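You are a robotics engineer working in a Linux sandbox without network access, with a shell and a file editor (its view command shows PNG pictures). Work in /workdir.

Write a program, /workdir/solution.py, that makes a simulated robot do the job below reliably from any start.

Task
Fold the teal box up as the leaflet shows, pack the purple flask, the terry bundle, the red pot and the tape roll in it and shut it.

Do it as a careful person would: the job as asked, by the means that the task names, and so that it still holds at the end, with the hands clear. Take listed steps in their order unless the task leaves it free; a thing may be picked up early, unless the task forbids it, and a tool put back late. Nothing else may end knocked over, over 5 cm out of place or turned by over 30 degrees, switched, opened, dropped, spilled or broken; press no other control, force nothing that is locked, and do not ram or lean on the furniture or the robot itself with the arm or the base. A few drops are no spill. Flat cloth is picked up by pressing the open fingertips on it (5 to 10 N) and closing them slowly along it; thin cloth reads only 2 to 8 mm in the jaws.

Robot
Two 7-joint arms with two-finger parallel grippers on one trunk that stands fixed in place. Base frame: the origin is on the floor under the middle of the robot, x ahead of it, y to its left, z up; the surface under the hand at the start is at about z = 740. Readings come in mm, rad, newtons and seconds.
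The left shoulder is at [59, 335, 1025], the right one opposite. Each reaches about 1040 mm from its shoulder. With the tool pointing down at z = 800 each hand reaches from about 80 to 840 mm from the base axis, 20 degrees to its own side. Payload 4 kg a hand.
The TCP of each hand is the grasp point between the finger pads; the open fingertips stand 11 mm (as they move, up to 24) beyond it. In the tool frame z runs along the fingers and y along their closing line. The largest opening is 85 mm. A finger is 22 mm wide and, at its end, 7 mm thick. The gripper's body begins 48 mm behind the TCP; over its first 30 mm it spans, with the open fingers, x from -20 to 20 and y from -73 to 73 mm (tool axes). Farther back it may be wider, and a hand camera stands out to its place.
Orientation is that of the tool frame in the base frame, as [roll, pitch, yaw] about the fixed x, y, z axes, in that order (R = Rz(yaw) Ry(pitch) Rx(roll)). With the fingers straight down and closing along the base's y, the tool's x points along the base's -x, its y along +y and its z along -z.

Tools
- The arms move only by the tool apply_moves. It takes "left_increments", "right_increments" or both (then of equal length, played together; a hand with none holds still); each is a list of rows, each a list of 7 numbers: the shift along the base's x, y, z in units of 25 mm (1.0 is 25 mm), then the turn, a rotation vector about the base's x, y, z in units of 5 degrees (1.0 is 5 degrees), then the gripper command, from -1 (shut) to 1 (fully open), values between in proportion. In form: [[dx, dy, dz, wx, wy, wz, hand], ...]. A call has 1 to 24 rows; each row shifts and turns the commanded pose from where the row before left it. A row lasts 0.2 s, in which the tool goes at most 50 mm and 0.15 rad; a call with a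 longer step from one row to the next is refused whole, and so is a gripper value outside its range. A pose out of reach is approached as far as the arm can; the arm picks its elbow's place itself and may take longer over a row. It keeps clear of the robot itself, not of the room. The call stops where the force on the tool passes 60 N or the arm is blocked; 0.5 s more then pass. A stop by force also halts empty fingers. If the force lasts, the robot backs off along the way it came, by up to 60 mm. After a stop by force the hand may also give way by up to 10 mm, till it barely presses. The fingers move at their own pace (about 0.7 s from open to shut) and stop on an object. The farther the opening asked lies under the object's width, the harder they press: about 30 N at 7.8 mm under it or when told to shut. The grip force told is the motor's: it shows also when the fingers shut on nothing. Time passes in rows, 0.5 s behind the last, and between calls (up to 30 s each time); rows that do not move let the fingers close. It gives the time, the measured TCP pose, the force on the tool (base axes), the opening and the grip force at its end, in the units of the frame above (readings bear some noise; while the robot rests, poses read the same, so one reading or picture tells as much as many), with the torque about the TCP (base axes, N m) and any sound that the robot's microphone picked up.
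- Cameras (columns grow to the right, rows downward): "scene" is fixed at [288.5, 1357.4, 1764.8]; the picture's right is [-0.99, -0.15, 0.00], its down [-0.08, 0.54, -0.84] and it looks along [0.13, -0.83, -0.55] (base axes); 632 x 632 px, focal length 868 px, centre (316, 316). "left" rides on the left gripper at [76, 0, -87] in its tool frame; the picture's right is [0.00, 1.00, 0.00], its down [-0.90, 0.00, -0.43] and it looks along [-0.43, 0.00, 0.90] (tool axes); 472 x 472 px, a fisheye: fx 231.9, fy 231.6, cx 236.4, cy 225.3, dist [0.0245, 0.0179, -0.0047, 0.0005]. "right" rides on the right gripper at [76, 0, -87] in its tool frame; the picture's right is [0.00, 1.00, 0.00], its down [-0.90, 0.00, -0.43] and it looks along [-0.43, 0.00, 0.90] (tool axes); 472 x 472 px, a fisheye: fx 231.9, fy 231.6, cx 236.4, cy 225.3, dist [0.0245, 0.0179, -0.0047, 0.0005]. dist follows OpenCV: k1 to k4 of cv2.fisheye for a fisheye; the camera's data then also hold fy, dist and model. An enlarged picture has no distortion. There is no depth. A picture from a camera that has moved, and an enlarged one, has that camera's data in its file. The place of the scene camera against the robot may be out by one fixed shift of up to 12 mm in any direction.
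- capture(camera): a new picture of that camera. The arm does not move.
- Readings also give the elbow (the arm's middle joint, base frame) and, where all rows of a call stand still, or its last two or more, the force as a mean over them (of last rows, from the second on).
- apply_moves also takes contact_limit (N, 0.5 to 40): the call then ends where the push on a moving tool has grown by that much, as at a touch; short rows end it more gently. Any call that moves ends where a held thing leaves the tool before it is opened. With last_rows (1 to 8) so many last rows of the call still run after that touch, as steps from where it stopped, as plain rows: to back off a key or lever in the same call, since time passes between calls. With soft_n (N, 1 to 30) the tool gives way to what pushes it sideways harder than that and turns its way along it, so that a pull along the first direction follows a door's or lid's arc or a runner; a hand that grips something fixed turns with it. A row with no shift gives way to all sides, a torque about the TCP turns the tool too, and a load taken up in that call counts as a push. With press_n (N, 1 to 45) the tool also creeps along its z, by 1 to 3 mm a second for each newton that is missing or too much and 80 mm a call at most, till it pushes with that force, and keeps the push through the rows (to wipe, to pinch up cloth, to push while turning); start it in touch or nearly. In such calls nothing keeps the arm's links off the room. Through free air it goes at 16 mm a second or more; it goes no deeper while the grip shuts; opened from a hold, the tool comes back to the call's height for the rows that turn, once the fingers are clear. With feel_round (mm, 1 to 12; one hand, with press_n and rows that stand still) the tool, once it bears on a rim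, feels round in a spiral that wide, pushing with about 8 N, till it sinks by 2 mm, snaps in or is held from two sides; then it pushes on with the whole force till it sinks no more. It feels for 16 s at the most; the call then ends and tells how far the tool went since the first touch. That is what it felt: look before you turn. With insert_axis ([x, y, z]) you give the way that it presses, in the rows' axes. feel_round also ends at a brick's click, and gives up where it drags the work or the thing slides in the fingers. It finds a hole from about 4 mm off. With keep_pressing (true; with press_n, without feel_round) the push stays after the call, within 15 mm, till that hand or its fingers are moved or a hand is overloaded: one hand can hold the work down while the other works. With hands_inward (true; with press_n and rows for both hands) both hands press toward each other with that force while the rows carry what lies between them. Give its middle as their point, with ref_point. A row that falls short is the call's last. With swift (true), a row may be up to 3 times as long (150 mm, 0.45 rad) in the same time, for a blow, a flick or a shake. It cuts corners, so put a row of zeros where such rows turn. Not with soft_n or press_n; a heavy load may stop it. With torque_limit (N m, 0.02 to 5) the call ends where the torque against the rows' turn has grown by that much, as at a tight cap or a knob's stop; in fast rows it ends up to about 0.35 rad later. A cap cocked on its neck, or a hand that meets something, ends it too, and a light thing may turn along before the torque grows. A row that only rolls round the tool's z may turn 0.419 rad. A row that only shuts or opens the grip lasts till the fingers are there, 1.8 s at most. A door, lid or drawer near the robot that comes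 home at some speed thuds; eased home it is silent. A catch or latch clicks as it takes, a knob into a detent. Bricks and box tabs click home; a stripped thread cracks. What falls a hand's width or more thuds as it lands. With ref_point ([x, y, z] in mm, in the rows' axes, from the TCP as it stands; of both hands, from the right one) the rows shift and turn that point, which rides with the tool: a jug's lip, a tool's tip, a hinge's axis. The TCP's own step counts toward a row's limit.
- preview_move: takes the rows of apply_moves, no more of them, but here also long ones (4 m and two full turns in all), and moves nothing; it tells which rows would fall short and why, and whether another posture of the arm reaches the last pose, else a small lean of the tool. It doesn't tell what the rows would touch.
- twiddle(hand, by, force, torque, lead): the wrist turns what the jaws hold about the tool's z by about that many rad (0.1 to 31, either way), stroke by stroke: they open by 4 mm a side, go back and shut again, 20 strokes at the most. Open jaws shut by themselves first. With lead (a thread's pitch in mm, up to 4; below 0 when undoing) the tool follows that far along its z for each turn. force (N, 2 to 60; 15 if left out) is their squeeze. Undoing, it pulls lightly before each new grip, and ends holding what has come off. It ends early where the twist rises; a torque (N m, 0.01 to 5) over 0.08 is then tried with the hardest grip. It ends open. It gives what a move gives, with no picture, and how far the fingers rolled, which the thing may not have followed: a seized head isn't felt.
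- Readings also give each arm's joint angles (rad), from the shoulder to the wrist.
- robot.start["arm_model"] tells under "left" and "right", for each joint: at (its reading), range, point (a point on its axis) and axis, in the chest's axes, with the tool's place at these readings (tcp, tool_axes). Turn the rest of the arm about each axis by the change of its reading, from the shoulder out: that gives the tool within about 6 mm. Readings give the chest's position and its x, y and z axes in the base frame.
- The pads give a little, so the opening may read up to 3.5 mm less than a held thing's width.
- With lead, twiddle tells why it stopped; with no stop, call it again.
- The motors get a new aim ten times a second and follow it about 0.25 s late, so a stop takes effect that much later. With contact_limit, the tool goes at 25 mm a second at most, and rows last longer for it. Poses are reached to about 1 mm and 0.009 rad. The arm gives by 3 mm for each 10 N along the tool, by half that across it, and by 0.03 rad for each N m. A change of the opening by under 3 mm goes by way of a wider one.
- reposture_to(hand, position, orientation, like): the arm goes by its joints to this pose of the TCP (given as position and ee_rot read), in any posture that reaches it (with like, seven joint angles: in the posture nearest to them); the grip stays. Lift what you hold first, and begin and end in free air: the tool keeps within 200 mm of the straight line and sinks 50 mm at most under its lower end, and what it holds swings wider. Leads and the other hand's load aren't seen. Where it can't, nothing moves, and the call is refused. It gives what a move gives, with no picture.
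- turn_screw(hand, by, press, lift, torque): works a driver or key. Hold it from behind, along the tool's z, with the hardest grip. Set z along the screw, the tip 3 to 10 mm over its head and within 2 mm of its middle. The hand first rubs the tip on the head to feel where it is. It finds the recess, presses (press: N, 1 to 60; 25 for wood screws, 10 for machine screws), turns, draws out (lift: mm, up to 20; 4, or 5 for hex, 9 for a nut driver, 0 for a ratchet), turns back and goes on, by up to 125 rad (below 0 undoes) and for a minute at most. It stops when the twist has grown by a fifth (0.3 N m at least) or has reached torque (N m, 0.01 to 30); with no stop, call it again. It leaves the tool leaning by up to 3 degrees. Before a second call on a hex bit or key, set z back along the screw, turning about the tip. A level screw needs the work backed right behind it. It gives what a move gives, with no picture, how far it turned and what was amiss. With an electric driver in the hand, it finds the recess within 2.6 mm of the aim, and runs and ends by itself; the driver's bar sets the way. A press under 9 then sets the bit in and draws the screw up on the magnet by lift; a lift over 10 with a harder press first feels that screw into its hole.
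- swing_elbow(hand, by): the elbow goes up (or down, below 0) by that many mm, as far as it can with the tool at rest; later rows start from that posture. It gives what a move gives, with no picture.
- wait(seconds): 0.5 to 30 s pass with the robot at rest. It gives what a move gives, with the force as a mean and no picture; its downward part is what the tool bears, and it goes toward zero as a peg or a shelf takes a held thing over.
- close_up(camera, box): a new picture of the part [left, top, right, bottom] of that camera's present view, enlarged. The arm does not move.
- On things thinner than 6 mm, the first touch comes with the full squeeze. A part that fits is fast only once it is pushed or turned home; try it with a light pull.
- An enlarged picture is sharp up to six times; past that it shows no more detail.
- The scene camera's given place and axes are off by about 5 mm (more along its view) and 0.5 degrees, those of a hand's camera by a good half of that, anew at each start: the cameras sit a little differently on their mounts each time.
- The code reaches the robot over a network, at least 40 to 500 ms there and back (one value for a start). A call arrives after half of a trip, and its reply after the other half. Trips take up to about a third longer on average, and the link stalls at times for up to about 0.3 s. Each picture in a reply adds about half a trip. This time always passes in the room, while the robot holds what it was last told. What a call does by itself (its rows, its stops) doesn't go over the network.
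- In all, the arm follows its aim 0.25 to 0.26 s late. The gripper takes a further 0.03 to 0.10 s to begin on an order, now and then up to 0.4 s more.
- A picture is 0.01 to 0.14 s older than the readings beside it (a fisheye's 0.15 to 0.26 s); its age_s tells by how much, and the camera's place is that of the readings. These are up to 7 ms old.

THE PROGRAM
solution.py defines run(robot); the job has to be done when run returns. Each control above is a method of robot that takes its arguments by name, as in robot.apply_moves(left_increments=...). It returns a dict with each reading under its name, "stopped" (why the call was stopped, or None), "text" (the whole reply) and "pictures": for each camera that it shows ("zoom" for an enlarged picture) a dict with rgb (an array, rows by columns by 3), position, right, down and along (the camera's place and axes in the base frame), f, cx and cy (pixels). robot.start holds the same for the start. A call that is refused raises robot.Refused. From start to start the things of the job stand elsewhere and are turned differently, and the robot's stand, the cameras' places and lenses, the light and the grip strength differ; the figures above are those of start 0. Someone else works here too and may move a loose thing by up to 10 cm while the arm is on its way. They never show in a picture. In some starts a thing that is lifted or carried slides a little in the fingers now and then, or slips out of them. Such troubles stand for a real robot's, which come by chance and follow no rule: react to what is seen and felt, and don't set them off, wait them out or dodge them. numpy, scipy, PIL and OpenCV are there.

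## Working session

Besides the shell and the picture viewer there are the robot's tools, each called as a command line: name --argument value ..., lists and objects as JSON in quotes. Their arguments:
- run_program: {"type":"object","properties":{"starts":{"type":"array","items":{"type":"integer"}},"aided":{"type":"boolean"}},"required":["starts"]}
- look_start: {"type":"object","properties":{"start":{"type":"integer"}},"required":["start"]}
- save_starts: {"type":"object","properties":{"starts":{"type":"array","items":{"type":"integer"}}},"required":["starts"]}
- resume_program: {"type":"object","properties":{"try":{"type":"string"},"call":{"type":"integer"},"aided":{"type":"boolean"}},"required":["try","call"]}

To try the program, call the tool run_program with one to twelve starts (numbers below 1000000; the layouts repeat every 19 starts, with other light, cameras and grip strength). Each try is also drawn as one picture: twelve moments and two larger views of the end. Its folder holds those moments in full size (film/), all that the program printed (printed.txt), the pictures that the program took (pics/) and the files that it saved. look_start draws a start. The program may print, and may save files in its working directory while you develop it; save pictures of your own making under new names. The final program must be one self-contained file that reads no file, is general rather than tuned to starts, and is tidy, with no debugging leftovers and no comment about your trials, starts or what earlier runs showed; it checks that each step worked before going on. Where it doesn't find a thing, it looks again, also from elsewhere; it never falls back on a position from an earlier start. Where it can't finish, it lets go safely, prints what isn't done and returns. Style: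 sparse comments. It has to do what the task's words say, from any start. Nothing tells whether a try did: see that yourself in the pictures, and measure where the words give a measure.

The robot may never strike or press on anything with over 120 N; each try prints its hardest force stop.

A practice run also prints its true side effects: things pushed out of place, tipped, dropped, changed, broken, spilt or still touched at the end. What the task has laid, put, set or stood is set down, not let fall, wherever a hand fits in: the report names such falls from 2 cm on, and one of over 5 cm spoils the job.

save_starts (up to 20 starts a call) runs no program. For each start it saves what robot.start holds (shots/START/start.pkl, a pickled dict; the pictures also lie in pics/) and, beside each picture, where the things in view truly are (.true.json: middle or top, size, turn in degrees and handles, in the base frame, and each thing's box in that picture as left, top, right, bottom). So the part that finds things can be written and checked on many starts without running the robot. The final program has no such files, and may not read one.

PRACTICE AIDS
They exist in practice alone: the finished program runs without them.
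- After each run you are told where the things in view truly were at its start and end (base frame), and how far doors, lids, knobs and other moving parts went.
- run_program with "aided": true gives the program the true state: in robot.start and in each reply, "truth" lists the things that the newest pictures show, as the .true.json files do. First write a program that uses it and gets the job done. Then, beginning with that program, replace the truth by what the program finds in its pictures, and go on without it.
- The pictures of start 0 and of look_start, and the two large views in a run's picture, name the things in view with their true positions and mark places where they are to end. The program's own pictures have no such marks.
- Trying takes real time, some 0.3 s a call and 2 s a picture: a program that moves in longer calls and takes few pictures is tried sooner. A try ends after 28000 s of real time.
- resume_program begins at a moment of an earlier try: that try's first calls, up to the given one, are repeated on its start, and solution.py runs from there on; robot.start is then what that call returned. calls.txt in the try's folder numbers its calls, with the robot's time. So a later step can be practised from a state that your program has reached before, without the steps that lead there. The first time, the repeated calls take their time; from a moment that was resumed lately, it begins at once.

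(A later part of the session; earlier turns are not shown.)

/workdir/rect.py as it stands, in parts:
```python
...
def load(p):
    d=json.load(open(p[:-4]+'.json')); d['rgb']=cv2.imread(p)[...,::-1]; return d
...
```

run_program --starts '[25,22,32,28,21,23,26,29]' --aided true

```text
start 25: the program ran to its end; ended at 884 s after 363 calls; force stops 0; side effects: none; picture: runs/042_start25/film.png
truly, at the start (base frame, mm): teal box middle [456.0, -262.0, 741.0], turned 156.0 degrees; purple flask middle [466.0, 246.0, 753.0], turned 8.0 degrees; teal box inside top [455.0, -264.0, 743.0], turned 156.0 degrees; terry bundle middle [593.0, 171.0, 754.0], turned -80.0 degrees; red pot middle [435.0, -18.0, 752.0], turned 98.0 degrees; tape roll middle [503.0, 140.0, 749.0], turned -55.0 degrees; teal box left side middle [556.0, -307.0, 741.0], turned to 0.0 degrees (shut 90.0, open 0.0); teal box front wall middle [502.0, -157.0, 741.0], turned to -0.0 degrees (shut 90.0, open 0.0); teal box wall top middle [514.0, -131.0, 741.0], turned to -0.0 degrees (shut 90.0, open 0.0); teal box right side middle [355.0, -218.0, 741.0], turned to 0.0 degrees (shut 90.0, open 0.0); teal box back wall middle [409.0, -367.0, 741.0], turned to -0.0 degrees (shut 90.0, open 0.0); teal box left front ear middle [602.0, -202.0, 741.0], turned to -0.0 degrees (shut 90.0, open 0.0); leaflet middle [724.0, -211.0, 873.0], turned -101.0 degrees; teal box inner wall middle [525.0, -105.0, 741.0], turned to 0.0 degrees (shut 90.0, open 0.0); teal box left back ear middle [509.0, -411.0, 741.0], turned to 0.0 degrees (shut 90.0, open 0.0); teal box right front ear middle [402.0, -113.0, 741.0], turned to -0.0 degrees (shut 90.0, open 0.0)
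truly, at the end (base frame, mm): teal box middle [401.0, -110.0, 741.0], turned 176.0 degrees; purple flask middle [371.0, -83.0, 756.0], turned 86.0 degrees; teal box inside top [400.0, -111.0, 743.0], turned 176.0 degrees; terry bundle middle [437.0, -152.0, 757.0], turned -90.0 degrees; red pot middle [374.0, -165.0, 755.0], turned 144.0 degrees; tape roll middle [503.0, 140.0, 749.0], turned -55.0 degrees; teal box right back ear middle [340.0, -192.0, 766.0], turned to 87.6 degrees (shut 90.0, open 0.0); teal box right side middle [317.0, -104.0, 767.0], turned to 91.2 degrees (shut 90.0, open 0.0); teal box back wall middle [393.0, -221.0, 755.0], turned to 30.6 degrees (shut 90.0, open 0.0); teal box left back ear middle [450.0, -200.0, 768.0], turned to 88.7 degrees (shut 90.0, open 0.0); teal box right lid wing middle [309.0, -300.0, 831.0], turned to 94.6 degrees (shut 90.0, open 0.0); teal box lid middle [386.0, -313.0, 813.0], turned to 2.1 degrees (shut 90.0, open 0.0); teal box left side middle [485.0, -116.0, 767.0], turned to 88.8 degrees (shut 90.0, open 0.0); teal box wall top middle [407.0, -24.0, 793.0], turned to 80.2 degrees (shut 90.0, open 0.0); teal box left lid wing middle [464.0, -311.0, 831.0], turned to 97.0 degrees (shut 90.0, open 0.0); teal box inner wall middle [406.0, -28.0, 769.0], turned to 98.9 degrees (shut 90.0, open 0.0)
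truly, parts that move: teal box left side turns from 90 (shut) to 0 (open) degrees: 0 at the start, 0 to 142.3 on the way, 88.8 at the end; teal box front wall turns from 90 (shut) to 0 (open) degrees: -0 at the start, -0 to 90.6 on the way, 89.5 at the end; teal box wall top turns from 90 (shut) to 0 (open) degrees: -0 at the start, -1.1 to 97.9 on the way, 80.2 at the end; teal box right side turns from 90 (shut) to 0 (open) degrees: 0 at the start, 0 to 144.6 on the way, 91.2 at the end; teal box back wall turns from 90 (shut) to 0 (open) degrees: -0 at the start, -0.1 to 31.7 on the way, 30.6 at the end; teal box left front ear turns from 90 (shut) to 0 (open) degrees: -0 at the start, -17.2 to 164.1 on the way, 89.6 at the end; teal box inner wall turns from 90 (shut) to 0 (open) degrees: 0 at the start, -0.8 to 108.2 on the way, 98.9 at the end; teal box left back ear turns from 90 (shut) to 0 (open) degrees: 0 at the start, -17.2 to 165.4 on the way, 88.7 at the end
look round @0   @9 [456.1 -262.0 -24.0] edge 250.0 leaf [631 -195] -10.5 214 things 4 [0.9 -1.7 -4.3 0.0 -0.2 0.0] [-1.6 -1.2 2.3 0.1 -0.3 -0.2]
near side @9   aside red pot
   drag [-28 84 28] got [-14 77 22] at [442 -185 -2]
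   @56 est s-=86 e--=-10 e-+=-10 s-=86
far side @56   @80 est s+=84 e+-=-6 e++=-6 s+=85
back ears @80   @93 e--=88 s-=84
   @103 e+-=89
front ears @103   @112 ERR[0.7 1.5 0.1] tilt0
   @119 e-+=87
   @122 ERR[-0.0 1.5 0.1] tilt0
   @129 e++=88
front wall @129   @137 est front=2
   hold 38 grip 10 [-1 10 5] [0 0 -0] [-1 0 -1]
   @147 est front=2
   hold 38 grip 12 [2 13 5] [-0 4 1] [1 4 2]
   @157 est front=14 front=9 top=9
   @166 est front=48 front=47 inner=12 s-=87 top=41
   heard click, click call 177
   @186 est front=90 front=90 inner=99 e-+=90 top=80
near wing @186   @193 s+=89 s-=89
   hold 19 grip 13 [-12 -0 4] [-0 -0 1]
   hold 19 grip 11 [-9 1 1] [1 0 2]
   @218 est w-=95 w-=95
far wing @218   @229 ERR[1.4 -0.2 0.1] tilt0
   drag [-39 77 -3] got [-40 75 -2] at [403 -111 -4]
   @253 est w+=97 w+=97
flap @253   @276 est flap=75 flap=74
raise the back wall @276   @282 ERR[1.4 0.7 -0.3] tilt0
   @294 est back=32 lid=2 flap=48
pack the purple flask @294   in purpl[-31 24 16] astray 3
pack the terry bundle @310   in purpl[-31 25 16] terry[35 -38 17] astray 2
pack the red pot @326   @343 ERR[-0.3 1.8 -0.0] tilt0
   in purpl[-32 25 16] terry[35 -38 17] red p[-23 -57 15] astray 2
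  TROUBLE the red pot is not in its place @ 343 pack [1163]
  TROUBLE the fingers met something beside the red pot @ 351 pack [1155, 1109]
  TROUBLE the fingers met something beside the red pot @ 360 pack [1155, 1109]
end 363 883.9

start 22: the program ran to its end; ended at 873 s after 374 calls; force stops 0; side effects: none; picture: runs/042_start22/film.png
truly, at the start (base frame, mm): teal box middle [550.0, -269.0, 741.0], turned 138.0 degrees; purple flask middle [682.0, 113.0, 753.0], turned 28.0 degrees; teal box inside top [549.0, -270.0, 743.0], turned 138.0 degrees; terry bundle middle [544.0, 75.0, 754.0], turned 12.0 degrees; red pot middle [562.0, -18.0, 752.0], turned 38.0 degrees; tape roll middle [432.0, 130.0, 749.0], turned -147.0 degrees; teal box right side middle [468.0, -196.0, 741.0], turned to 0.0 degrees (shut 90.0, open 0.0); teal box right back ear middle [392.0, -280.0, 741.0], turned to 0.0 degrees (shut 90.0, open 0.0); teal box back wall middle [473.0, -354.0, 741.0], turned to -0.0 degrees (shut 90.0, open 0.0); teal box right front ear middle [545.0, -110.0, 741.0], turned to -0.0 degrees (shut 90.0, open 0.0); teal box front wall middle [627.0, -184.0, 741.0], turned to -0.0 degrees (shut 90.0, open 0.0); teal box left side middle [631.0, -343.0, 741.0], turned to -0.0 degrees (shut 90.0, open 0.0); teal box left back ear middle [554.0, -427.0, 741.0], turned to 0.0 degrees (shut 90.0, open 0.0); teal box right lid wing middle [323.0, -371.0, 741.0], turned to 0.0 degrees (shut 90.0, open 0.0); teal box lid middle [399.0, -436.0, 741.0], turned to -0.0 degrees (shut 90.0, open 0.0); teal box wall top middle [646.0, -162.0, 741.0], turned to -0.0 degrees (shut 90.0, open 0.0)
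truly, at the end (base frame, mm): teal box wall top middle [492.0, -5.0, 793.0], turned to 79.0 degrees (shut 90.0, open 0.0); teal box inner wall middle [492.0, -9.0, 769.0], turned to 100.1 degrees (shut 90.0, open 0.0); teal box front wall middle [493.0, -2.0, 767.0], turned to 89.6 degrees (shut 90.0, open 0.0); teal box lid flap middle [491.0, -12.0, 767.0], turned to 87.8 degrees (shut 90.0, open 0.0); teal box lid middle [480.0, -96.0, 790.0], turned to 92.3 degrees (shut 90.0, open 0.0); teal box right lid wing middle [403.0, -82.0, 770.0], turned to 96.2 degrees (shut 90.0, open 0.0); teal box right side middle [397.0, -78.0, 767.0], turned to 89.4 degrees (shut 90.0, open 0.0); teal box left lid wing middle [556.0, -104.0, 770.0], turned to 96.7 degrees (shut 90.0, open 0.0); teal box left side middle [564.0, -102.0, 767.0], turned to 89.4 degrees (shut 90.0, open 0.0); teal box back wall middle [468.0, -179.0, 767.0], turned to 89.2 degrees (shut 90.0, open 0.0); leaflet middle [877.0, -351.0, 873.0], turned -96.0 degrees
truly, parts that move: teal box right side turns from 90 (shut) to 0 (open) degrees: 0 at the start, 0 to 144.5 on the way, 89.4 at the end; teal box right back ear turns from 90 (shut) to 0 (open) degrees: 0 at the start, -23.3 to 165 on the way, 89.7 at the end; teal box back wall turns from 90 (shut) to 0 (open) degrees: -0 at the start, -0.6 to 90.5 on the way, 89.2 at the end; teal box right front ear turns from 90 (shut) to 0 (open) degrees: -0 at the start, -23.4 to 164.9 on the way, 89.6 at the end; teal box front wall turns from 90 (shut) to 0 (open) degrees: -0 at the start, -0 to 90.7 on the way, 89.6 at the end; teal box left side turns from 90 (shut) to 0 (open) degrees: -0 at the start, -0 to 142.8 on the way, 89.4 at the end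; teal box left back ear turns from 90 (shut) to 0 (open) degrees: 0 at the start, -18.6 to 164.5 on the way, 89.5 at the end; teal box right lid wing turns from 90 (shut) to 0 (open) degrees: 0 at the start, -0.2 to 165.7 on the way, 96.2 at the end
look round @0   @9 [550.5 -268.5 -42.1] edge 349.0 leaf [782 -343] -6.0 210 things 4 [1.6 1.7 -4.4 0.1 -0.1 -0.2] [1.8 0.1 -0.9 -0.0 -0.3 -0.1]
near side @9   aside red pot
   drag [-80 39 50] got [-76 40 43] at [474 -228 1]
   @39 ERR[0.6 1.6 -0.1] tilt0
   @56 est s-=87 e--=-10 e-+=-10 s-=86 ERR[-0.1 1.5 0.2] tilt0
far side @56   @80 est s+=85 e+-=-7 e++=-7 s+=85
back ears @80   @93 e--=90 s-=84
   @103 e+-=88 s+=83
front ears @103   @119 e-+=88
   @129 e++=88
front wall @129   @137 est front=1
   hold 35 grip 10 [-1 9 5] [0 0 -0] [0 0 0]
   @147 est front=3 front=2
   hold 36 grip 12 [-2 15 6] [-0 5 3] [-1 5 3]
   @157 est front=14 front=12
   @166 est front=48 front=48 inner=15 s+=85 top=35
   heard click, click call 178
   @187 est front=90 front=90 inner=99 top=80
near wing @187   @198 s+=89 s-=89
   drag [7 135 -9] got [4 136 -9] at [479 -92 -8]
   @222 est w-=97 w-=96
far wing @222   @246 est w+=97 w+=97
flap @246   @269 est flap=74 flap=74
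raise the back wall @269   @275 ERR[1.7 2.8 -0.3] tilt0
   @287 est back=32 flap=49
pack the purple flask @287   in purpl[-29 22 16] astray 3
pack the terry bundle @303   in purpl[-29 21 16] terry[34 -39 17] astray 2
pack the red pot @319   in purpl[-29 21 16] terry[38 -39 17] red p[-22 -56 15] astray 1
pack the tape roll @335   in purpl[-34 21 16] terry[38 -39 17] red p[-22 -56 15] tape [27 42 12] astray 0
shut the lid @351   @356 est back=32 est lid=1
   @374 est back=90 est lid=90 lid=92 flap=88
end 374 871.4

start 32: the program ran to its end; ended at 811 s after 339 calls; force stops 0; side effects: none; picture: runs/042_start32/film.png
truly, at the start (base frame, mm): teal box middle [376.0, -163.0, 741.0], turned 166.0 degrees; purple flask middle [336.0, 170.0, 753.0], turned 112.0 degrees; teal box inside top [375.0, -164.0, 743.0], turned 166.0 degrees; terry bundle middle [458.0, 256.0, 754.0], turned -126.0 degrees; red pot middle [485.0, 157.0, 752.0], turned -33.0 degrees; tape roll middle [638.0, 148.0, 749.0], turned 150.0 degrees; teal box left front ear middle [510.0, -78.0, 741.0], turned to -0.0 degrees (shut 90.0, open 0.0); leaflet middle [733.0, -165.0, 873.0], turned -94.0 degrees; teal box left side middle [482.0, -189.0, 741.0], turned to 0.0 degrees (shut 90.0, open 0.0); teal box front wall middle [404.0, -51.0, 741.0], turned to -0.0 degrees (shut 90.0, open 0.0); teal box wall top middle [411.0, -23.0, 741.0], turned to -0.0 degrees (shut 90.0, open 0.0); teal box inner wall middle [418.0, 4.0, 741.0], turned to -0.0 degrees (shut 90.0, open 0.0); teal box left back ear middle [454.0, -300.0, 741.0], turned to 0.0 degrees (shut 90.0, open 0.0); teal box back wall middle [348.0, -274.0, 741.0], turned to -0.0 degrees (shut 90.0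, open 0.0); teal box right front ear middle [298.0, -24.0, 741.0], turned to -0.0 degrees (shut 90.0, open 0.0); teal box right side middle [269.0, -136.0, 741.0], turned to 0.0 degrees (shut 90.0, open 0.0)
truly, at the end (base frame, mm): teal box middle [460.0, -183.0, 741.0], turned 177.0 degrees; teal box wall top middle [465.0, -97.0, 793.0], turned to 79.7 degrees (shut 90.0, open 0.0); teal box inner wall middle [464.0, -101.0, 769.0], turned to 99.4 degrees (shut 90.0, open 0.0); teal box front wall middle [465.0, -93.0, 767.0], turned to 89.5 degrees (shut 90.0, open 0.0); teal box lid flap middle [464.0, -105.0, 768.0], turned to 86.4 degrees (shut 90.0, open 0.0); teal box lid middle [459.0, -189.0, 791.0], turned to 93.4 degrees (shut 90.0, open 0.0); teal box right lid wing middle [382.0, -182.0, 771.0], turned to 96.0 degrees (shut 90.0, open 0.0); teal box right side middle [376.0, -178.0, 767.0], turned to 89.4 degrees (shut 90.0, open 0.0); teal box left front ear middle [520.0, -100.0, 767.0], turned to 89.6 degrees (shut 90.0, open 0.0); teal box left lid wing middle [536.0, -191.0, 771.0], turned to 96.7 degrees (shut 90.0, open 0.0); teal box left side middle [544.0, -188.0, 767.0], turned to 89.4 degrees (shut 90.0, open 0.0); teal box back wall middle [454.0, -273.0, 767.0], turned to 87.8 degrees (shut 90.0, open 0.0); leaflet middle [733.0, -165.0, 873.0], turned -94.0 degrees
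truly, parts that move: teal box left front ear turns from 90 (shut) to 0 (open) degrees: -0 at the start, -19 to 163.9 on the way, 89.6 at the end; teal box left side turns from 90 (shut) to 0 (open) degrees: 0 at the start, 0 to 143 on the way, 89.4 at the end; teal box front wall turns from 90 (shut) to 0 (open) degrees: -0 at the start, -0 to 90.6 on the way, 89.5 at the end; teal box wall top turns from 90 (shut) to 0 (open) degrees: -0 at the start, -0.1 to 98 on the way, 79.7 at the end; teal box inner wall turns from 90 (shut) to 0 (open) degrees: -0 at the start, -0 to 107.8 on the way, 99.4 at the end; teal box left back ear turns from 90 (shut) to 0 (open) degrees: 0 at the start, -19 to 165.2 on the way, 89.5 at the end; teal box back wall turns from 90 (shut) to 0 (open) degrees: -0 at the start, -0.1 to 90.5 on the way, 87.8 at the end; teal box right front ear turns from 90 (shut) to 0 (open) degrees: -0 at the start, -21.8 to 163.7 on the way, 89.6 at the end
look round @0   @9 [375.5 -162.5 -14.1] edge 199.0 leaf [638 -160] -3.5 212 things 4 [5.8 -0.1 -2.2 0.1 0.0 0.1] [-1.9 3.1 2.6 -0.1 0.1 -0.0]
near side @9   @33 est s-=86 e--=-9 e-+=-9 s-=86
far side @33   @57 est s+=84 e+-=-7 e++=-7 s+=85
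back ears @57   drag [82 -15 10] got [75 -17 9] at [451 -180 -5]
   @79 e--=89 s-=84
   @89 e+-=89 s+=83
front ears @89   @105 e-+=88
   @115 e++=91
front wall @115   @123 est front=2
   hold 37 grip 10 [-1 11 4] [1 3 2] [1 3 2]
   @133 est front=15 front=11 top=6
   @142 est front=48 front=47 inner=14 e++=89 s+=86 s-=86 top=39
   heard click, click call 154
   @163 est front=90 front=90 inner=99 top=80
near wing @163   @170 s+=89 s-=89
   @187 est w-=98 w-=96
far wing @187   @211 est w+=97 w+=97
flap @211   @234 est flap=75 flap=74
raise the back wall @234   @240 e-+=90
   @252 est back=30 flap=50
pack the purple flask @252   in purpl[-32 23 16] astray 3
pack the terry bundle @268   in purpl[-33 23 16] terry[34 -31 17] astray 2
pack the red pot @284   in purpl[-33 23 16] terry[34 -31 17] red p[-24 -55 15] astray 1
pack the tape roll @300   in purpl[-35 22 16] terry[34 -31 17] red p[-24 -55 15] tape [27 38 12] astray 0
shut the lid @316   @321 est back=31 est lid=-0 ERR[-0.7 -1.5 0.2] tilt0
   @339 est back=88 est lid=92 lid=93 flap=86
end 339 809.1

start 28: the program ran to its end; ended at 417 s after 176 calls; force stops 2, the hardest at 79 N; side effects: none; picture: runs/042_start28/film.png
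truly, at the start (base frame, mm): teal box middle [606.0, -106.0, 741.0], turned 144.0 degrees; purple flask middle [569.0, 243.0, 753.0], turned 97.0 degrees; teal box inside top [605.0, -108.0, 743.0], turned 144.0 degrees; terry bundle middle [420.0, 151.0, 754.0], turned 73.0 degrees; red pot middle [545.0, 142.0, 752.0], turned 88.0 degrees; tape roll middle [720.0, 208.0, 749.0], turned 140.0 degrees; teal box back wall middle [538.0, -199.0, 741.0], turned to -0.0 degrees (shut 90.0, open 0.0); teal box right back ear middle [450.0, -134.0, 741.0], turned to 0.0 degrees (shut 90.0, open 0.0); teal box lid middle [474.0, -287.0, 741.0], turned to 0.0 degrees (shut 90.0, open 0.0); teal box right lid wing middle [391.0, -231.0, 741.0], turned to 0.0 degrees (shut 90.0, open 0.0); teal box left back ear middle [627.0, -263.0, 741.0], turned to 0.0 degrees (shut 90.0, open 0.0); teal box right side middle [517.0, -41.0, 741.0], turned to 0.0 degrees (shut 90.0, open 0.0); teal box left lid wing middle [552.0, -349.0, 741.0], turned to 0.0 degrees (shut 90.0, open 0.0); teal box left side middle [694.0, -171.0, 741.0], turned to 0.0 degrees (shut 90.0, open 0.0); teal box lid flap middle [412.0, -372.0, 741.0], turned to 0.0 degrees (shut 90.0, open 0.0); teal box right front ear middle [586.0, 51.0, 741.0], turned to -0.0 degrees (shut 90.0, open 0.0)
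truly, at the end (base frame, mm): teal box middle [504.0, -53.0, 741.0], turned -133.0 degrees; purple flask middle [569.0, 243.0, 753.0], turned 97.0 degrees; teal box inside top [505.0, -54.0, 743.0], turned -133.0 degrees; terry bundle middle [420.0, 151.0, 754.0], turned 73.0 degrees; red pot middle [545.0, 142.0, 752.0], turned 88.0 degrees; tape roll middle [720.0, 208.0, 749.0], turned 140.0 degrees; teal box right side middle [446.0, -115.0, 767.0], turned to 86.3 degrees (shut 90.0, open 0.0); teal box inner wall middle [410.0, 35.0, 812.0], turned to 10.8 degrees (shut 90.0, open 0.0); teal box right back ear middle [529.0, -154.0, 769.0], turned to 87.1 degrees (shut 90.0, open 0.0); teal box left front ear middle [481.0, 53.0, 773.0], turned to 85.4 degrees (shut 90.0, open 0.0); teal box wall top middle [414.0, 31.0, 784.0], turned to 18.9 degrees (shut 90.0, open 0.0); teal box right front ear middle [402.0, -35.0, 769.0], turned to 88.4 degrees (shut 90.0, open 0.0); teal box front wall middle [427.0, 19.0, 761.0], turned to 50.2 degrees (shut 90.0, open 0.0); teal box back wall middle [588.0, -130.0, 742.0], turned to 0.2 degrees (shut 90.0, open 0.0); teal box left back ear middle [610.0, -65.0, 773.0], turned to 89.3 degrees (shut 90.0, open 0.0); teal box left side middle [565.0, 14.0, 766.0], turned to 76.0 degrees (shut 90.0, open 0.0)
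truly, parts that move: teal box back wall turns from 90 (shut) to 0 (open) degrees: -0 at the start, -0.7 to 9.6 on the way, 0.2 at the end; teal box right back ear turns from 90 (shut) to 0 (open) degrees: 0 at the start, -21.6 to 164.1 on the way, 87.1 at the end; teal box lid turns from 90 (shut) to 0 (open) degrees: 0 at the start, -0.2 to 0 on the way, -0.2 at the end; teal box right lid wing turns from 90 (shut) to 0 (open) degrees: 0 at the start, 0 to 0.5 on the way, 0.5 at the end; teal box left back ear turns from 90 (shut) to 0 (open) degrees: 0 at the start, -18 to 165 on the way, 89.3 at the end; teal box right side turns from 90 (shut) to 0 (open) degrees: 0 at the start, -0.1 to 143.9 on the way, 86.3 at the end; teal box left lid wing turns from 90 (shut) to 0 (open) degrees: 0 at the start, 0 to 0.3 on the way, 0.2 at the end; teal box left side turns from 90 (shut) to 0 (open) degrees: 0 at the start, 0 to 142.6 on the way, 76 at the end
look round @0   @9 [606.1 -106.6 -36.3] edge 349.0 leaf [831 -31] -4.0 211 things 4 [1.3 3.0 0.2 0.1 0.1 0.0] [3.6 -0.8 1.3 -0.2 -0.0 0.0]
near side @9   drag [-148 -37 36] got [-153 -29 35] at [453 -135 -1]
   @43 est s-=86 e--=-9 e-+=-9 s-=86
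far side @43   @67 est s+=84 e+-=-6 e++=-6 s+=85
back ears @67   @80 e--=88 s-=83
   @90 e+-=90 s+=83
front ears @90   @99 ERR[-0.1 1.9 -0.2] tilt0
   @106 e-+=88 ERR[-0.7 1.5 -0.2] tilt0
   @109 ERR[-0.6 1.5 -0.3] tilt0
   @116 e++=90 ERR[0.5 1.4 -0.1] tilt0
front wall @116   @124 est front=1
   hold 35 grip 10 [0 11 6] [1 4 1] [1 4 1]
   @134 est front=12 front=11 ERR[0.3 1.5 0.0] tilt0
   @143 est front=51 front=49 inner=15 s+=85 s-=86 top=35 ERR[1.9 1.3 0.1] tilt0
  TROUBLE stopped in row 6 (right hand): the force on the tool passed its limit at 63 N (the readings are from after the stop); the commanded pose is now the me @ 154 fold_front [999, 975, 752]
  TROUBLE the box is not in plain view @ 168 fold_front [988, 928, 708]
  TROUBLE stopped in row 14 (right hand): the force on the tool passed its limit at 79 N (the readings are from after the stop); the commanded pose is now the m @ 174 fold_front [987, 750, 1283]
end 176 417.0

start 21: the program ran to its end; ended at 72 s after 38 calls; force stops 0; side effects: none; picture: runs/042_start21/film.png
truly, at the start (base frame, mm): teal box middle [505.0, -83.0, 741.0], turned -179.0 degrees; purple flask middle [478.0, 158.0, 753.0], turned -169.0 degrees; teal box inside top [505.0, -85.0, 743.0], turned -179.0 degrees; terry bundle middle [628.0, 272.0, 754.0], turned 25.0 degrees; red pot middle [348.0, 116.0, 752.0], turned -64.0 degrees; tape roll middle [466.0, 253.0, 749.0], turned 114.0 degrees; teal box right side middle [395.0, -86.0, 741.0], turned to 0.0 degrees (shut 90.0, open 0.0); teal box right back ear middle [398.0, -200.0, 741.0], turned to 0.0 degrees (shut 90.0, open 0.0); teal box back wall middle [508.0, -198.0, 741.0], turned to -0.0 degrees (shut 90.0, open 0.0); teal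 box right front ear middle [392.0, 29.0, 741.0], turned to -0.0 degrees (shut 90.0, open 0.0); teal box front wall middle [502.0, 32.0, 741.0], turned to -0.0 degrees (shut 90.0, open 0.0); teal box left side middle [614.0, -80.0, 741.0], turned to 0.0 degrees (shut 90.0, open 0.0); teal box right lid wing middle [411.0, -313.0, 741.0], turned to 0.0 degrees (shut 90.0, open 0.0); teal box left back ear middle [617.0, -194.0, 741.0], turned to 0.0 degrees (shut 90.0, open 0.0); teal box inner wall middle [500.0, 89.0, 741.0], turned to -0.0 degrees (shut 90.0, open 0.0); teal box lid middle [510.0, -307.0, 741.0], turned to 0.0 degrees (shut 90.0, open 0.0)
truly, at the end (base frame, mm): teal box middle [469.0, -125.0, 742.0], turned -180.0 degrees; purple flask middle [478.0, 158.0, 753.0], turned -169.0 degrees; teal box inside top [469.0, -127.0, 743.0], turned -180.0 degrees; terry bundle middle [628.0, 272.0, 754.0], turned 25.0 degrees; red pot middle [348.0, 116.0, 752.0], turned -64.0 degrees; tape roll middle [466.0, 253.0, 749.0], turned 114.0 degrees; teal box right side middle [359.0, -125.0, 742.0], turned to 0.0 degrees (shut 90.0, open 0.0); teal box front wall middle [469.0, -10.0, 742.0], turned to 0.0 degrees (shut 90.0, open 0.0); teal box wall top middle [469.0, 19.0, 742.0], turned to -0.1 degrees (shut 90.0, open 0.0); teal box left front ear middle [578.0, -9.0, 742.0], turned to 0.1 degrees (shut 90.0, open 0.0); teal box inner wall middle [468.0, 47.0, 742.0], turned to 0.1 degrees (shut 90.0, open 0.0); teal box right back ear middle [360.0, -239.0, 742.0], turned to 0.0 degrees (shut 90.0, open 0.0); teal box left side middle [579.0, -124.0, 742.0], turned to 0.0 degrees (shut 90.0, open 0.0); teal box right front ear middle [359.0, -10.0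, 742.0], turned to 0.0 degrees (shut 90.0, open 0.0); teal box back wall middle [470.0, -240.0, 742.0], turned to -0.1 degrees (shut 90.0, open 0.0); teal box left back ear middle [579.0, -239.0, 742.0], turned to 0.0 degrees (shut 90.0, open 0.0)
truly, parts that move: teal box right side turns from 90 (shut) to 0 (open) degrees: 0 at the start, 0 to 0 on the way, 0 at the end; teal box right back ear turns from 90 (shut) to 0 (open) degrees: 0 at the start, 0 to 0 on the way, 0 at the end; teal box back wall turns from 90 (shut) to 0 (open) degrees: -0 at the start, -0.1 to -0 on the way, -0.1 at the end; teal box right front ear turns from 90 (shut) to 0 (open) degrees: -0 at the start, -0 to -0 on the way, 0 at the end; teal box front wall turns from 90 (shut) to 0 (open) degrees: -0 at the start, -0 to -0 on the way, 0 at the end; teal box left side turns from 90 (shut) to 0 (open) degrees: 0 at the start, 0 to 0 on the way, 0 at the end; teal box right lid wing turns from 90 (shut) to 0 (open) degrees: 0 at the start, 0 to 0.2 on the way, 0.2 at the end; teal box left back ear turns from 90 (shut) to 0 (open) degrees: 0 at the start, 0 to 0 on the way, 0 at the end
look round @0   @9 [504.5 -82.4 1.5] edge 298.0 leaf [721 -119] -18.5 211 things 4 [1.6 -0.4 -3.2 0.1 0.1 0.2] [0.4 -1.1 1.3 -0.0 0.1 -0.2]
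near side @9   drag [-41 -45 -1] got [-35 -42 -1] at [469 -125 0]
  TROUBLE left hand out of reach, approached as far as the arm can @ 21 fold [879, 1283, 740]
   @27 est s-=-0
  TROUBLE left hand out of reach, approached as far as the arm can @ 29 fold [879, 1283, 740]
   @35 est s-=-1
  TROUBLE left hand out of reach, approached as far as the arm can @ 37 fold [879, 1283, 740]
end 38 72.3

start 23: the program ran to its end; ended at 746 s after 358 calls; force stops 0; side effects: none; picture: runs/042_start23/film.png
truly, at the start (base frame, mm): teal box middle [534.0, -121.0, 741.0], turned 180.0 degrees; purple flask middle [366.0, 135.0, 753.0], turned 46.0 degrees; teal box inside top [534.0, -122.0, 743.0], turned 180.0 degrees; terry bundle middle [474.0, 153.0, 754.0], turned 172.0 degrees; red pot middle [519.0, 247.0, 752.0], turned -52.0 degrees; tape roll middle [415.0, 252.0, 749.0], turned 116.0 degrees; teal box front wall middle [535.0, -6.0, 741.0], turned to -0.0 degrees (shut 90.0, open 0.0); teal box right side middle [425.0, -120.0, 741.0], turned to 0.0 degrees (shut 90.0, open 0.0); teal box left side middle [644.0, -122.0, 741.0], turned to 0.0 degrees (shut 90.0, open 0.0); teal box wall top middle [536.0, 23.0, 741.0], turned to -0.0 degrees (shut 90.0, open 0.0); teal box back wall middle [534.0, -235.0, 741.0], turned to -0.0 degrees (shut 90.0, open 0.0); teal box right front ear middle [426.0, -5.0, 741.0], turned to -0.0 degrees (shut 90.0, open 0.0); teal box left front ear middle [645.0, -7.0, 741.0], turned to -0.0 degrees (shut 90.0, open 0.0); teal box inner wall middle [536.0, 51.0, 741.0], turned to -0.0 degrees (shut 90.0, open 0.0); teal box right back ear middle [424.0, -234.0, 741.0], turned to 0.0 degrees (shut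 90.0, open 0.0); teal box left back ear middle [643.0, -236.0, 741.0], turned to 0.0 degrees (shut 90.0, open 0.0)
truly, at the end (base frame, mm): teal box middle [507.0, -130.0, 741.0], turned 177.0 degrees; teal box wall top middle [511.0, -44.0, 793.0], turned to 83.7 degrees (shut 90.0, open 0.0); teal box inner wall middle [511.0, -48.0, 768.0], turned to 95.5 degrees (shut 90.0, open 0.0); teal box lid flap middle [511.0, -52.0, 769.0], turned to 86.5 degrees (shut 90.0, open 0.0); teal box front wall middle [511.0, -41.0, 767.0], turned to 89.5 degrees (shut 90.0, open 0.0); teal box lid middle [506.0, -137.0, 791.0], turned to 93.3 degrees (shut 90.0, open 0.0); teal box right lid wing middle [428.0, -130.0, 771.0], turned to 93.2 degrees (shut 90.0, open 0.0); teal box right side middle [422.0, -125.0, 767.0], turned to 89.4 degrees (shut 90.0, open 0.0); teal box left front ear middle [566.0, -47.0, 767.0], turned to 89.6 degrees (shut 90.0, open 0.0); teal box left lid wing middle [584.0, -138.0, 771.0], turned to 94.3 degrees (shut 90.0, open 0.0); teal box left side middle [591.0, -135.0, 767.0], turned to 89.4 degrees (shut 90.0, open 0.0); teal box back wall middle [502.0, -220.0, 767.0], turned to 87.6 degrees (shut 90.0, open 0.0); leaflet middle [801.0, -132.0, 873.0], turned -87.0 degrees
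truly, parts that move: teal box front wall turns from 90 (shut) to 0 (open) degrees: -0 at the start, -0 to 90.7 on the way, 89.5 at the end; teal box right side turns from 90 (shut) to 0 (open) degrees: 0 at the start, 0 to 144.8 on the way, 89.4 at the end; teal box left side turns from 90 (shut) to 0 (open) degrees: 0 at the start, 0 to 142.3 on the way, 89.4 at the end; teal box wall top turns from 90 (shut) to 0 (open) degrees: -0 at the start, -0.1 to 97.7 on the way, 83.7 at the end; teal box back wall turns from 90 (shut) to 0 (open) degrees: -0 at the start, -0.2 to 90.5 on the way, 87.6 at the end; teal box right front ear turns from 90 (shut) to 0 (open) degrees: -0 at the start, -24.1 to 167 on the way, 89.6 at the end; teal box left front ear turns from 90 (shut) to 0 (open) degrees: -0 at the start, -17.2 to 165.7 on the way, 89.6 at the end; teal box inner wall turns from 90 (shut) to 0 (open) degrees: -0 at the start, -1.5 to 109.6 on the way, 95.5 at the end
look round @0   @9 [535.0 -120.1 -0.6] edge 250.0 leaf [706 -140] 3.0 212 things 4 [2.3 -0.4 -9.7 -0.0 -0.1 -0.0] [0.8 -3.1 5.7 -0.0 -0.1 -0.1]
near side @9   @33 est s-=86 e--=-11 e-+=-11 s-=86
far side @33   drag [-40 -7 -4] got [-34 -8 -3] at [500 -128 -3]
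   @49 ERR[0.3 1.4 -0.2] tilt0
   @66 est s+=84 e+-=-6 e++=-6 s+=85 ERR[0.2 1.6 -0.1] tilt0
back ears @66   @79 e--=88 s-=83
   @89 e+-=90
front ears @89   @105 e-+=87
   @115 e++=88
front wall @115   @123 est front=2
   hold 34 grip 10 [1 11 6] [-0 -0 -0] [0 -0 -1]
   @133 est front=2
   hold 35 grip 12 [1 14 4] [1 4 2] [1 4 1]
   @143 est front=14 front=9 top=8
   @152 est front=48 front=47 inner=14 s-=86 top=37
   heard click, click call 165
   @174 est front=90 front=89 inner=92 e-+=90 top=87
near wing @174   @181 s+=89 s-=89
   hold 19 grip 13 [-11 -1 3] [-1 -1 0]
   hold 18 grip 11 [-7 0 2] [-0 0 -1]
   @206 est w-=94 w-=94
far wing @206   @230 est w+=95 w+=95
flap @230   @253 est flap=74 flap=74
raise the back wall @253   @259 ERR[1.8 3.7 -0.4] tilt0
   @271 est back=30 lid=3 flap=48
pack the purple flask @271   in purpl[-34 22 16] astray 3
pack the terry bundle @287   in purpl[-34 22 16] terry[34 -36 17] astray 2
pack the red pot @303   in purpl[-34 22 16] terry[34 -36 17] red p[-24 -56 15] astray 1
pack the tape roll @319   @335 ERR[0.5 1.5 -0.2] tilt0
   in purpl[-35 23 16] terry[33 -36 17] red p[-25 -56 15] tape [29 40 12] astray 0
shut the lid @335   @340 est back=30 est lid=4
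   @358 est back=86 est lid=93 inner=96 lid=93 flap=86 top=84
end 358 745.3

start 26: the program ran to its end; ended at 46 s after 24 calls; force stops 0; side effects: none; picture: runs/042_start26/film.png
truly, at the start (base frame, mm): teal box middle [472.0, -229.0, 741.0], turned 160.0 degrees; purple flask middle [502.0, 189.0, 753.0], turned 49.0 degrees; teal box inside top [472.0, -230.0, 743.0], turned 160.0 degrees; terry bundle middle [319.0, 86.0, 754.0], turned -27.0 degrees; red pot middle [411.0, 35.0, 752.0], turned 147.0 degrees; tape roll middle [407.0, 216.0, 749.0], turned -80.0 degrees; teal box right front ear middle [409.0, -83.0, 741.0], turned to -0.0 degrees (shut 90.0, open 0.0); teal box front wall middle [512.0, -121.0, 741.0], turned to -0.0 degrees (shut 90.0, open 0.0); teal box wall top middle [521.0, -94.0, 741.0], turned to -0.0 degrees (shut 90.0, open 0.0); teal box right side middle [369.0, -191.0, 741.0], turned to 0.0 degrees (shut 90.0, open 0.0); teal box inner wall middle [531.0, -67.0, 741.0], turned to 0.0 degrees (shut 90.0, open 0.0); teal box left front ear middle [615.0, -158.0, 741.0], turned to -0.0 degrees (shut 90.0, open 0.0); teal box left side middle [575.0, -266.0, 741.0], turned to 0.0 degrees (shut 90.0, open 0.0); teal box right back ear middle [330.0, -298.0, 741.0], turned to 0.0 degrees (shut 90.0, open 0.0); teal box back wall middle [433.0, -336.0, 741.0], turned to -0.0 degrees (shut 90.0, open 0.0); teal box left back ear middle [536.0, -373.0, 741.0], turned to 0.0 degrees (shut 90.0, open 0.0)
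truly, at the end (base frame, mm): teal box middle [472.0, -229.0, 741.0], turned 160.0 degrees; purple flask middle [502.0, 189.0, 753.0], turned 49.0 degrees; teal box inside top [472.0, -230.0, 743.0], turned 160.0 degrees; terry bundle middle [319.0, 86.0, 754.0], turned -27.0 degrees; red pot middle [411.0, 35.0, 752.0], turned 147.0 degrees; tape roll middle [407.0, 216.0, 749.0], turned -80.0 degrees; teal box back wall middle [433.0, -336.0, 741.0], turned to -0.0 degrees (shut 90.0, open 0.0); teal box left back ear middle [536.0, -373.0, 741.0], turned to 0.0 degrees (shut 90.0, open 0.0); teal box lid middle [395.0, -439.0, 741.0], turned to 0.0 degrees (shut 90.0, open 0.0); teal box inner wall middle [531.0, -67.0, 741.0], turned to 0.0 degrees (shut 90.0, open 0.0); teal box left lid wing middle [487.0, -476.0, 741.0], turned to 0.0 degrees (shut 90.0, open 0.0); teal box right front ear middle [409.0, -83.0, 741.0], turned to -0.0 degrees (shut 90.0, open 0.0); teal box left side middle [575.0, -266.0, 741.0], turned to 0.0 degrees (shut 90.0, open 0.0); teal box wall top middle [521.0, -94.0, 741.0], turned to -0.0 degrees (shut 90.0, open 0.0); teal box right back ear middle [330.0, -298.0, 741.0], turned to 0.0 degrees (shut 90.0, open 0.0); teal box front wall middle [512.0, -121.0, 741.0], turned to -0.0 degrees (shut 90.0, open 0.0)
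truly, parts that move: teal box right front ear turns from 90 (shut) to 0 (open) degrees: -0 at the start, -0 to -0 on the way, -0 at the end; teal box front wall turns from 90 (shut) to 0 (open) degrees: -0 at the start, -0 to -0 on the way, -0 at the end; teal box wall top turns from 90 (shut) to 0 (open) degrees: -0 at the start, -0 to -0 on the way, -0 at the end; teal box right side turns from 90 (shut) to 0 (open) degrees: 0 at the start, 0 to 0 on the way, 0 at the end; teal box inner wall turns from 90 (shut) to 0 (open) degrees: 0 at the start, 0 to 0 on the way, 0 at the end; teal box left front ear turns from 90 (shut) to 0 (open) degrees: -0 at the start, -0 to -0 on the way, -0 at the end; teal box left side turns from 90 (shut) to 0 (open) degrees: 0 at the start, 0 to 0 on the way, 0 at the end; teal box right back ear turns from 90 (shut) to 0 (open) degrees: 0 at the start, 0 to 0 on the way, 0 at the end
look round @0  TROUBLE left hand out of reach, approached as far as the arm can @ 5 survey [725, 487, 521]
  TROUBLE left hand out of reach, approached as far as the arm can @ 13 survey [725, 487, 521]
  TROUBLE left hand out of reach, approached as far as the arm can @ 21 survey [725, 487, 521]
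end 24 45.4

start 29: the program ran to its end; ended at 30 s after 24 calls; force stops 0; side effects: none; picture: runs/042_start29/film.png
truly, at the start (base frame, mm): teal box middle [485.0, 11.0, 741.0], turned 159.0 degrees; purple flask middle [352.0, 357.0, 753.0], turned -148.0 degrees; teal box inside top [484.0, 10.0, 743.0], turned 159.0 degrees; terry bundle middle [356.0, 232.0, 754.0], turned 54.0 degrees; red pot middle [442.0, 289.0, 752.0], turned 76.0 degrees; tape roll middle [593.0, 379.0, 749.0], turned 27.0 degrees; teal box right side middle [383.0, 51.0, 741.0], turned to 0.0 degrees (shut 90.0, open 0.0); teal box right back ear middle [342.0, -56.0, 741.0], turned to 0.0 degrees (shut 90.0, open 0.0); teal box back wall middle [444.0, -96.0, 741.0], turned to -0.0 degrees (shut 90.0, open 0.0); teal box right front ear middle [424.0, 158.0, 741.0], turned to -0.0 degrees (shut 90.0, open 0.0); teal box right lid wing middle [311.0, -166.0, 741.0], turned to 0.0 degrees (shut 90.0, open 0.0); teal box front wall middle [526.0, 119.0, 741.0], turned to -0.0 degrees (shut 90.0, open 0.0); teal box lid middle [405.0, -198.0, 741.0], turned to 0.0 degrees (shut 90.0, open 0.0); teal box wall top middle [536.0, 146.0, 741.0], turned to -0.0 degrees (shut 90.0, open 0.0); teal box left side middle [587.0, -28.0, 741.0], turned to 0.0 degrees (shut 90.0, open 0.0); teal box left back ear middle [547.0, -134.0, 741.0], turned to 0.0 degrees (shut 90.0, open 0.0)
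truly, at the end (base frame, mm): teal box middle [485.0, 11.0, 741.0], turned 159.0 degrees; purple flask middle [352.0, 357.0, 753.0], turned -148.0 degrees; teal box inside top [484.0, 10.0, 743.0], turned 159.0 degrees; terry bundle middle [356.0, 232.0, 754.0], turned 54.0 degrees; red pot middle [442.0, 289.0, 752.0], turned 76.0 degrees; tape roll middle [593.0, 379.0, 749.0], turned 27.0 degrees; teal box inner wall middle [547.0, 172.0, 741.0], turned to -0.0 degrees (shut 90.0, open 0.0); teal box left lid wing middle [497.0, -237.0, 741.0], turned to 0.0 degrees (shut 90.0, open 0.0); teal box wall top middle [536.0, 146.0, 741.0], turned to -0.0 degrees (shut 90.0, open 0.0); teal box left back ear middle [547.0, -134.0, 741.0], turned to 0.0 degrees (shut 90.0, open 0.0); teal box right front ear middle [424.0, 158.0, 741.0], turned to -0.0 degrees (shut 90.0, open 0.0); teal box lid middle [405.0, -198.0, 741.0], turned to 0.0 degrees (shut 90.0, open 0.0); teal box front wall middle [526.0, 119.0, 741.0], turned to -0.0 degrees (shut 90.0, open 0.0); teal box back wall middle [444.0, -96.0, 741.0], turned to -0.0 degrees (shut 90.0, open 0.0); teal box lid flap middle [367.0, -296.0, 741.0], turned to 0.0 degrees (shut 90.0, open 0.0); teal box left side middle [587.0, -28.0, 741.0], turned to 0.0 degrees (shut 90.0, open 0.0)
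truly, parts that move: teal box right side turns from 90 (shut) to 0 (open) degrees: 0 at the start, 0 to 0 on the way, 0 at the end; teal box right back ear turns from 90 (shut) to 0 (open) degrees: 0 at the start, 0 to 0 on the way, 0 at the end; teal box back wall turns from 90 (shut) to 0 (open) degrees: -0 at the start, -0 to -0 on the way, -0 at the end; teal box right front ear turns from 90 (shut) to 0 (open) degrees: -0 at the start, -0 to -0 on the way, -0 at the end; teal box right lid wing turns from 90 (shut) to 0 (open) degrees: 0 at the start, 0 to 0 on the way, 0 at the end; teal box front wall turns from 90 (shut) to 0 (open) degrees: -0 at the start, -0 to -0 on the way, -0 at the end; teal box lid turns from 90 (shut) to 0 (open) degrees: 0 at the start, 0 to 0 on the way, 0 at the end; teal box wall top turns from 90 (shut) to 0 (open) degrees: -0 at the start, -0 to -0 on the way, -0 at the end
look round @0  TROUBLE left hand out of reach, approached as far as the arm can @ 5 survey [725, 487, 521]
  TROUBLE left hand out of reach, approached as far as the arm can @ 13 survey [725, 487, 521]
  TROUBLE left hand out of reach, approached as far as the arm can @ 21 survey [725, 487, 521]
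end 24 29.7
```

```bash
cd /workdir; cat > rj.py <<'E'
import pickle,sys,glob,numpy as np
d=glob.glob(f'runs/{sys.argv[1]}*')[0]; L=pickle.load(open(d+'/log.pkl','rb'))['log']
f=lambda v,k=0:'['+' '.join(f'{x:.{k}f}' for x in v)+']'
for l in L:
    r=l['r']
    if int(sys.argv[2])<=l['n']<=int(sys.argv[3]) and l['call']=='apply_moves':
        print(l['n'],*[f"{h[0]}{f(np.array(r[h+'_position'])-[0,0,740])} az{np.degrees(r[h+'_ee_rot'][2]):.0f} q{f(r[h+'_joint angles'],2)} e{f(r[h+'_elbow'])}" for h in sys.argv[4:]],*[str(r[k])[:110] for k in r if 'out of' in k])
E
python3 rj.py 042_start26 1 6 left; python3 rj.py 042_start29 1 6 left;  python3 rj.py 042_start21 1 22 left; python3 rj.py 042_start23 1 12 left;  python3 rj.py 042_start22 1 8 left; python3 - <<'E'
import pickle,numpy as np
for s in range(19):
    S=pickle.load(open(f'/workdir/shots/{s}/start.pkl','rb')); print(s,*[(np.round(S[h+'_position']).astype(int).tolist(),S[h+'_joint angles']) for h in ('left',)],np.round(S['chest position']))
E
```

```text
1 l[438 230 264] az-180 q[2.46 -0.81 1.45 1.75 0.80 1.53 2.05] e[299 511 1323]
5 l[452 35 227] az-42 q[3.06 -0.94 1.65 1.50 0.94 1.55 -0.65] e[397 347 1275] row 20 (row 20: joint 1 at its end (1 is at the shoulder); short by 10.0 mm and 0.105 rad)
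6 l[452 35 226] az-42 q[3.06 -0.94 1.65 1.50 0.94 1.55 -0.65] e[397 347 1275]
1 l[439 231 260] az180 q[1.00 0.34 1.01 1.75 -0.30 1.22 -3.06] e[146 212 1420]
5 l[446 226 251] az-130 q[1.02 1.23 2.17 1.75 -1.07 2.05 -3.06] e[282 0 1161] row 8 (row 8: joint 6, 7 at its end (1 is at the shoulder); short by 3.0 mm and 0.122 rad)
6 l[447 225 242] az-130 q[1.03 1.24 2.15 1.77 -1.09 2.04 -3.06] e[279 -5 1154]
1 l[440 229 261] az180 q[2.46 -0.81 1.46 1.75 0.81 1.53 2.05] e[300 508 1320]
5 l[479 122 217] az-7 q[2.97 -0.62 2.18 1.59 0.53 1.22 -0.76] e[298 355 1374]
6 l[480 117 214] az0 q[2.98 -0.62 2.18 1.58 0.53 1.22 -0.90] e[300 353 1371]
10 l[502 92 153] az0 q[3.06 -0.78 2.20 1.57 0.68 1.15 -1.01] e[353 341 1328]
11 l[500 93 34] az0 q[3.06 -1.01 2.20 1.68 0.97 0.99 -1.23] e[412 343 1251]
12 l[458 41 27] az0 q[3.06 -1.38 1.68 1.72 1.40 1.44 -1.62] e[471 353 1112]
13 l[458 42 40] az0 q[3.05 -1.36 1.66 1.72 1.37 1.45 -1.61] e[470 353 1120]
14 l[457 44 155] az0 q[3.04 -1.18 1.52 1.62 1.18 1.59 -1.53] e[446 356 1190]
15 l[464 104 184] az0 q[2.89 -1.14 1.45 1.67 1.13 1.64 -1.46] e[433 414 1206]
19 l[469 105 183] az0 q[2.88 -1.15 1.45 1.66 1.14 1.64 -1.44] e[431 417 1207]
20 l[469 105 183] az0 q[2.88 -1.15 1.45 1.66 1.14 1.64 -1.44] e[431 417 1207]
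21 l[506 -32 159] az-1 q[3.06 -1.19 1.64 1.36 1.01 1.36 -1.26] e[448 348 1185] row 10 (row 10: joint 1 at its end (1 is at the shoulder); short by 3.0 mm and 0.0 rad)
1 l[439 230 261] az180 q[-0.54 0.48 -1.17 1.70 0.47 1.27 2.41] e[221 438 1402]
5 l[478 85 217] az-7 q[0.34 0.51 -0.29 1.50 0.15 1.16 -0.53] e[255 268 1392]
6 l[481 80 214] az0 q[0.37 0.52 -0.26 1.49 0.14 1.15 -0.65] e[256 262 1390]
10 l[469 110 183] az-0 q[0.30 0.51 -0.28 1.63 0.16 1.03 -0.62] e[254 273 1395]
11 l[469 110 184] az-0 q[0.30 0.50 -0.28 1.63 0.16 1.03 -0.62] e[256 275 1394]
12 l[584 -73 152] az-2 q[0.34 0.98 -0.38 0.92 -0.05 1.22 -0.53] e[386 222 1263]
1 l[440 231 261] az180 q[-0.26 0.32 -0.67 1.71 0.21 1.19 2.67] e[180 368 1427]
5 l[479 -55 218] az-7 q[0.75 0.68 0.01 1.16 -0.01 1.30 -0.61] e[258 155 1352]
6 l[480 -67 214] az-0 q[0.78 0.70 0.04 1.13 -0.03 1.31 -0.74] e[258 143 1342]
0 ([500, 213, 987], [-0.213, 0.497, -0.728, 1.534, 0.342, 1.241, 2.574]) [  -0.    0. 1025.]
1 ([508, 193, 1013], [-0.124, 0.492, -0.667, 1.431, 0.305, 1.323, 2.581]) [   0.    0. 1025.]
2 ([507, 273, 988], [-0.545, 0.648, -1.148, 1.539, 0.599, 1.344, 2.477]) [  -0.   -0. 1025.]
3 ([518, 166, 1043], [0.072, 0.473, -0.447, 1.3, 0.201, 1.414, 2.634]) [  -0.    0. 1025.]
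4 ([468, 277, 1022], [2.379, -0.84, 1.433, 1.648, 0.831, 1.621, 2.183]) [   0.   -0. 1025.]
5 ([424, 178, 1062], [-0.04, 0.253, -0.56, 1.557, 0.136, 1.372, 2.609]) [  -0.    0. 1025.]
6 ([509, 191, 1009], [-0.073, 0.48, -0.586, 1.438, 0.269, 1.302, 2.609]) [  -0.   -0. 1025.]
7 ([499, 215, 996], [-0.201, 0.478, -0.7, 1.518, 0.316, 1.258, 2.601]) [  -0.   -0. 1025.]
8 ([483, 249, 1058], [-0.459, 0.466, -1.018, 1.445, 0.396, 1.449, 2.583]) [  -0.   -0. 1025.]
9 ([520, 320, 983], [-0.559, 0.588, -0.955, 1.522, 0.492, 1.286, 2.684]) [   0.   -0. 1025.]
10 ([484, 419, 1070], [0.232, 0.321, 0.627, 1.443, -0.188, 1.438, -2.747]) [  -0.    0. 1025.]
11 ([506, 334, 983], [0.569, 0.464, 0.866, 1.614, -0.37, 1.234, -2.775]) [   0.    0. 1025.]
12 ([509, 191, 986], [-0.225, 0.578, -0.866, 1.482, 0.449, 1.288, 2.454]) [   0.    0. 1025.]
13 ([500, 378, 1072], [0.553, 0.429, 1.035, 1.415, -0.367, 1.501, -2.677]) [   0.    0. 1025.]
14 ([502, 209, 1049], [-0.201, 0.459, -0.744, 1.382, 0.307, 1.417, 2.606]) [  -0.    0. 1025.]
15 ([542, 315, 983], [-0.497, 0.63, -0.918, 1.438, 0.504, 1.319, 2.69]) [   0.   -0. 1025.]
16 ([503, 206, 1028], [-0.387, 0.642, -1.192, 1.419, 0.593, 1.471, 2.354]) [   0.   -0. 1025.]
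17 ([450, 456, 1066], [0.449, 0.346, 1.077, 1.539, -0.305, 1.44, -2.498]) [  -0.    0. 1025.]
18 ([499, 215, 1051], [-0.173, 0.429, -0.665, 1.389, 0.264, 1.412, 2.653]) [  -0.    0. 1025.]
```

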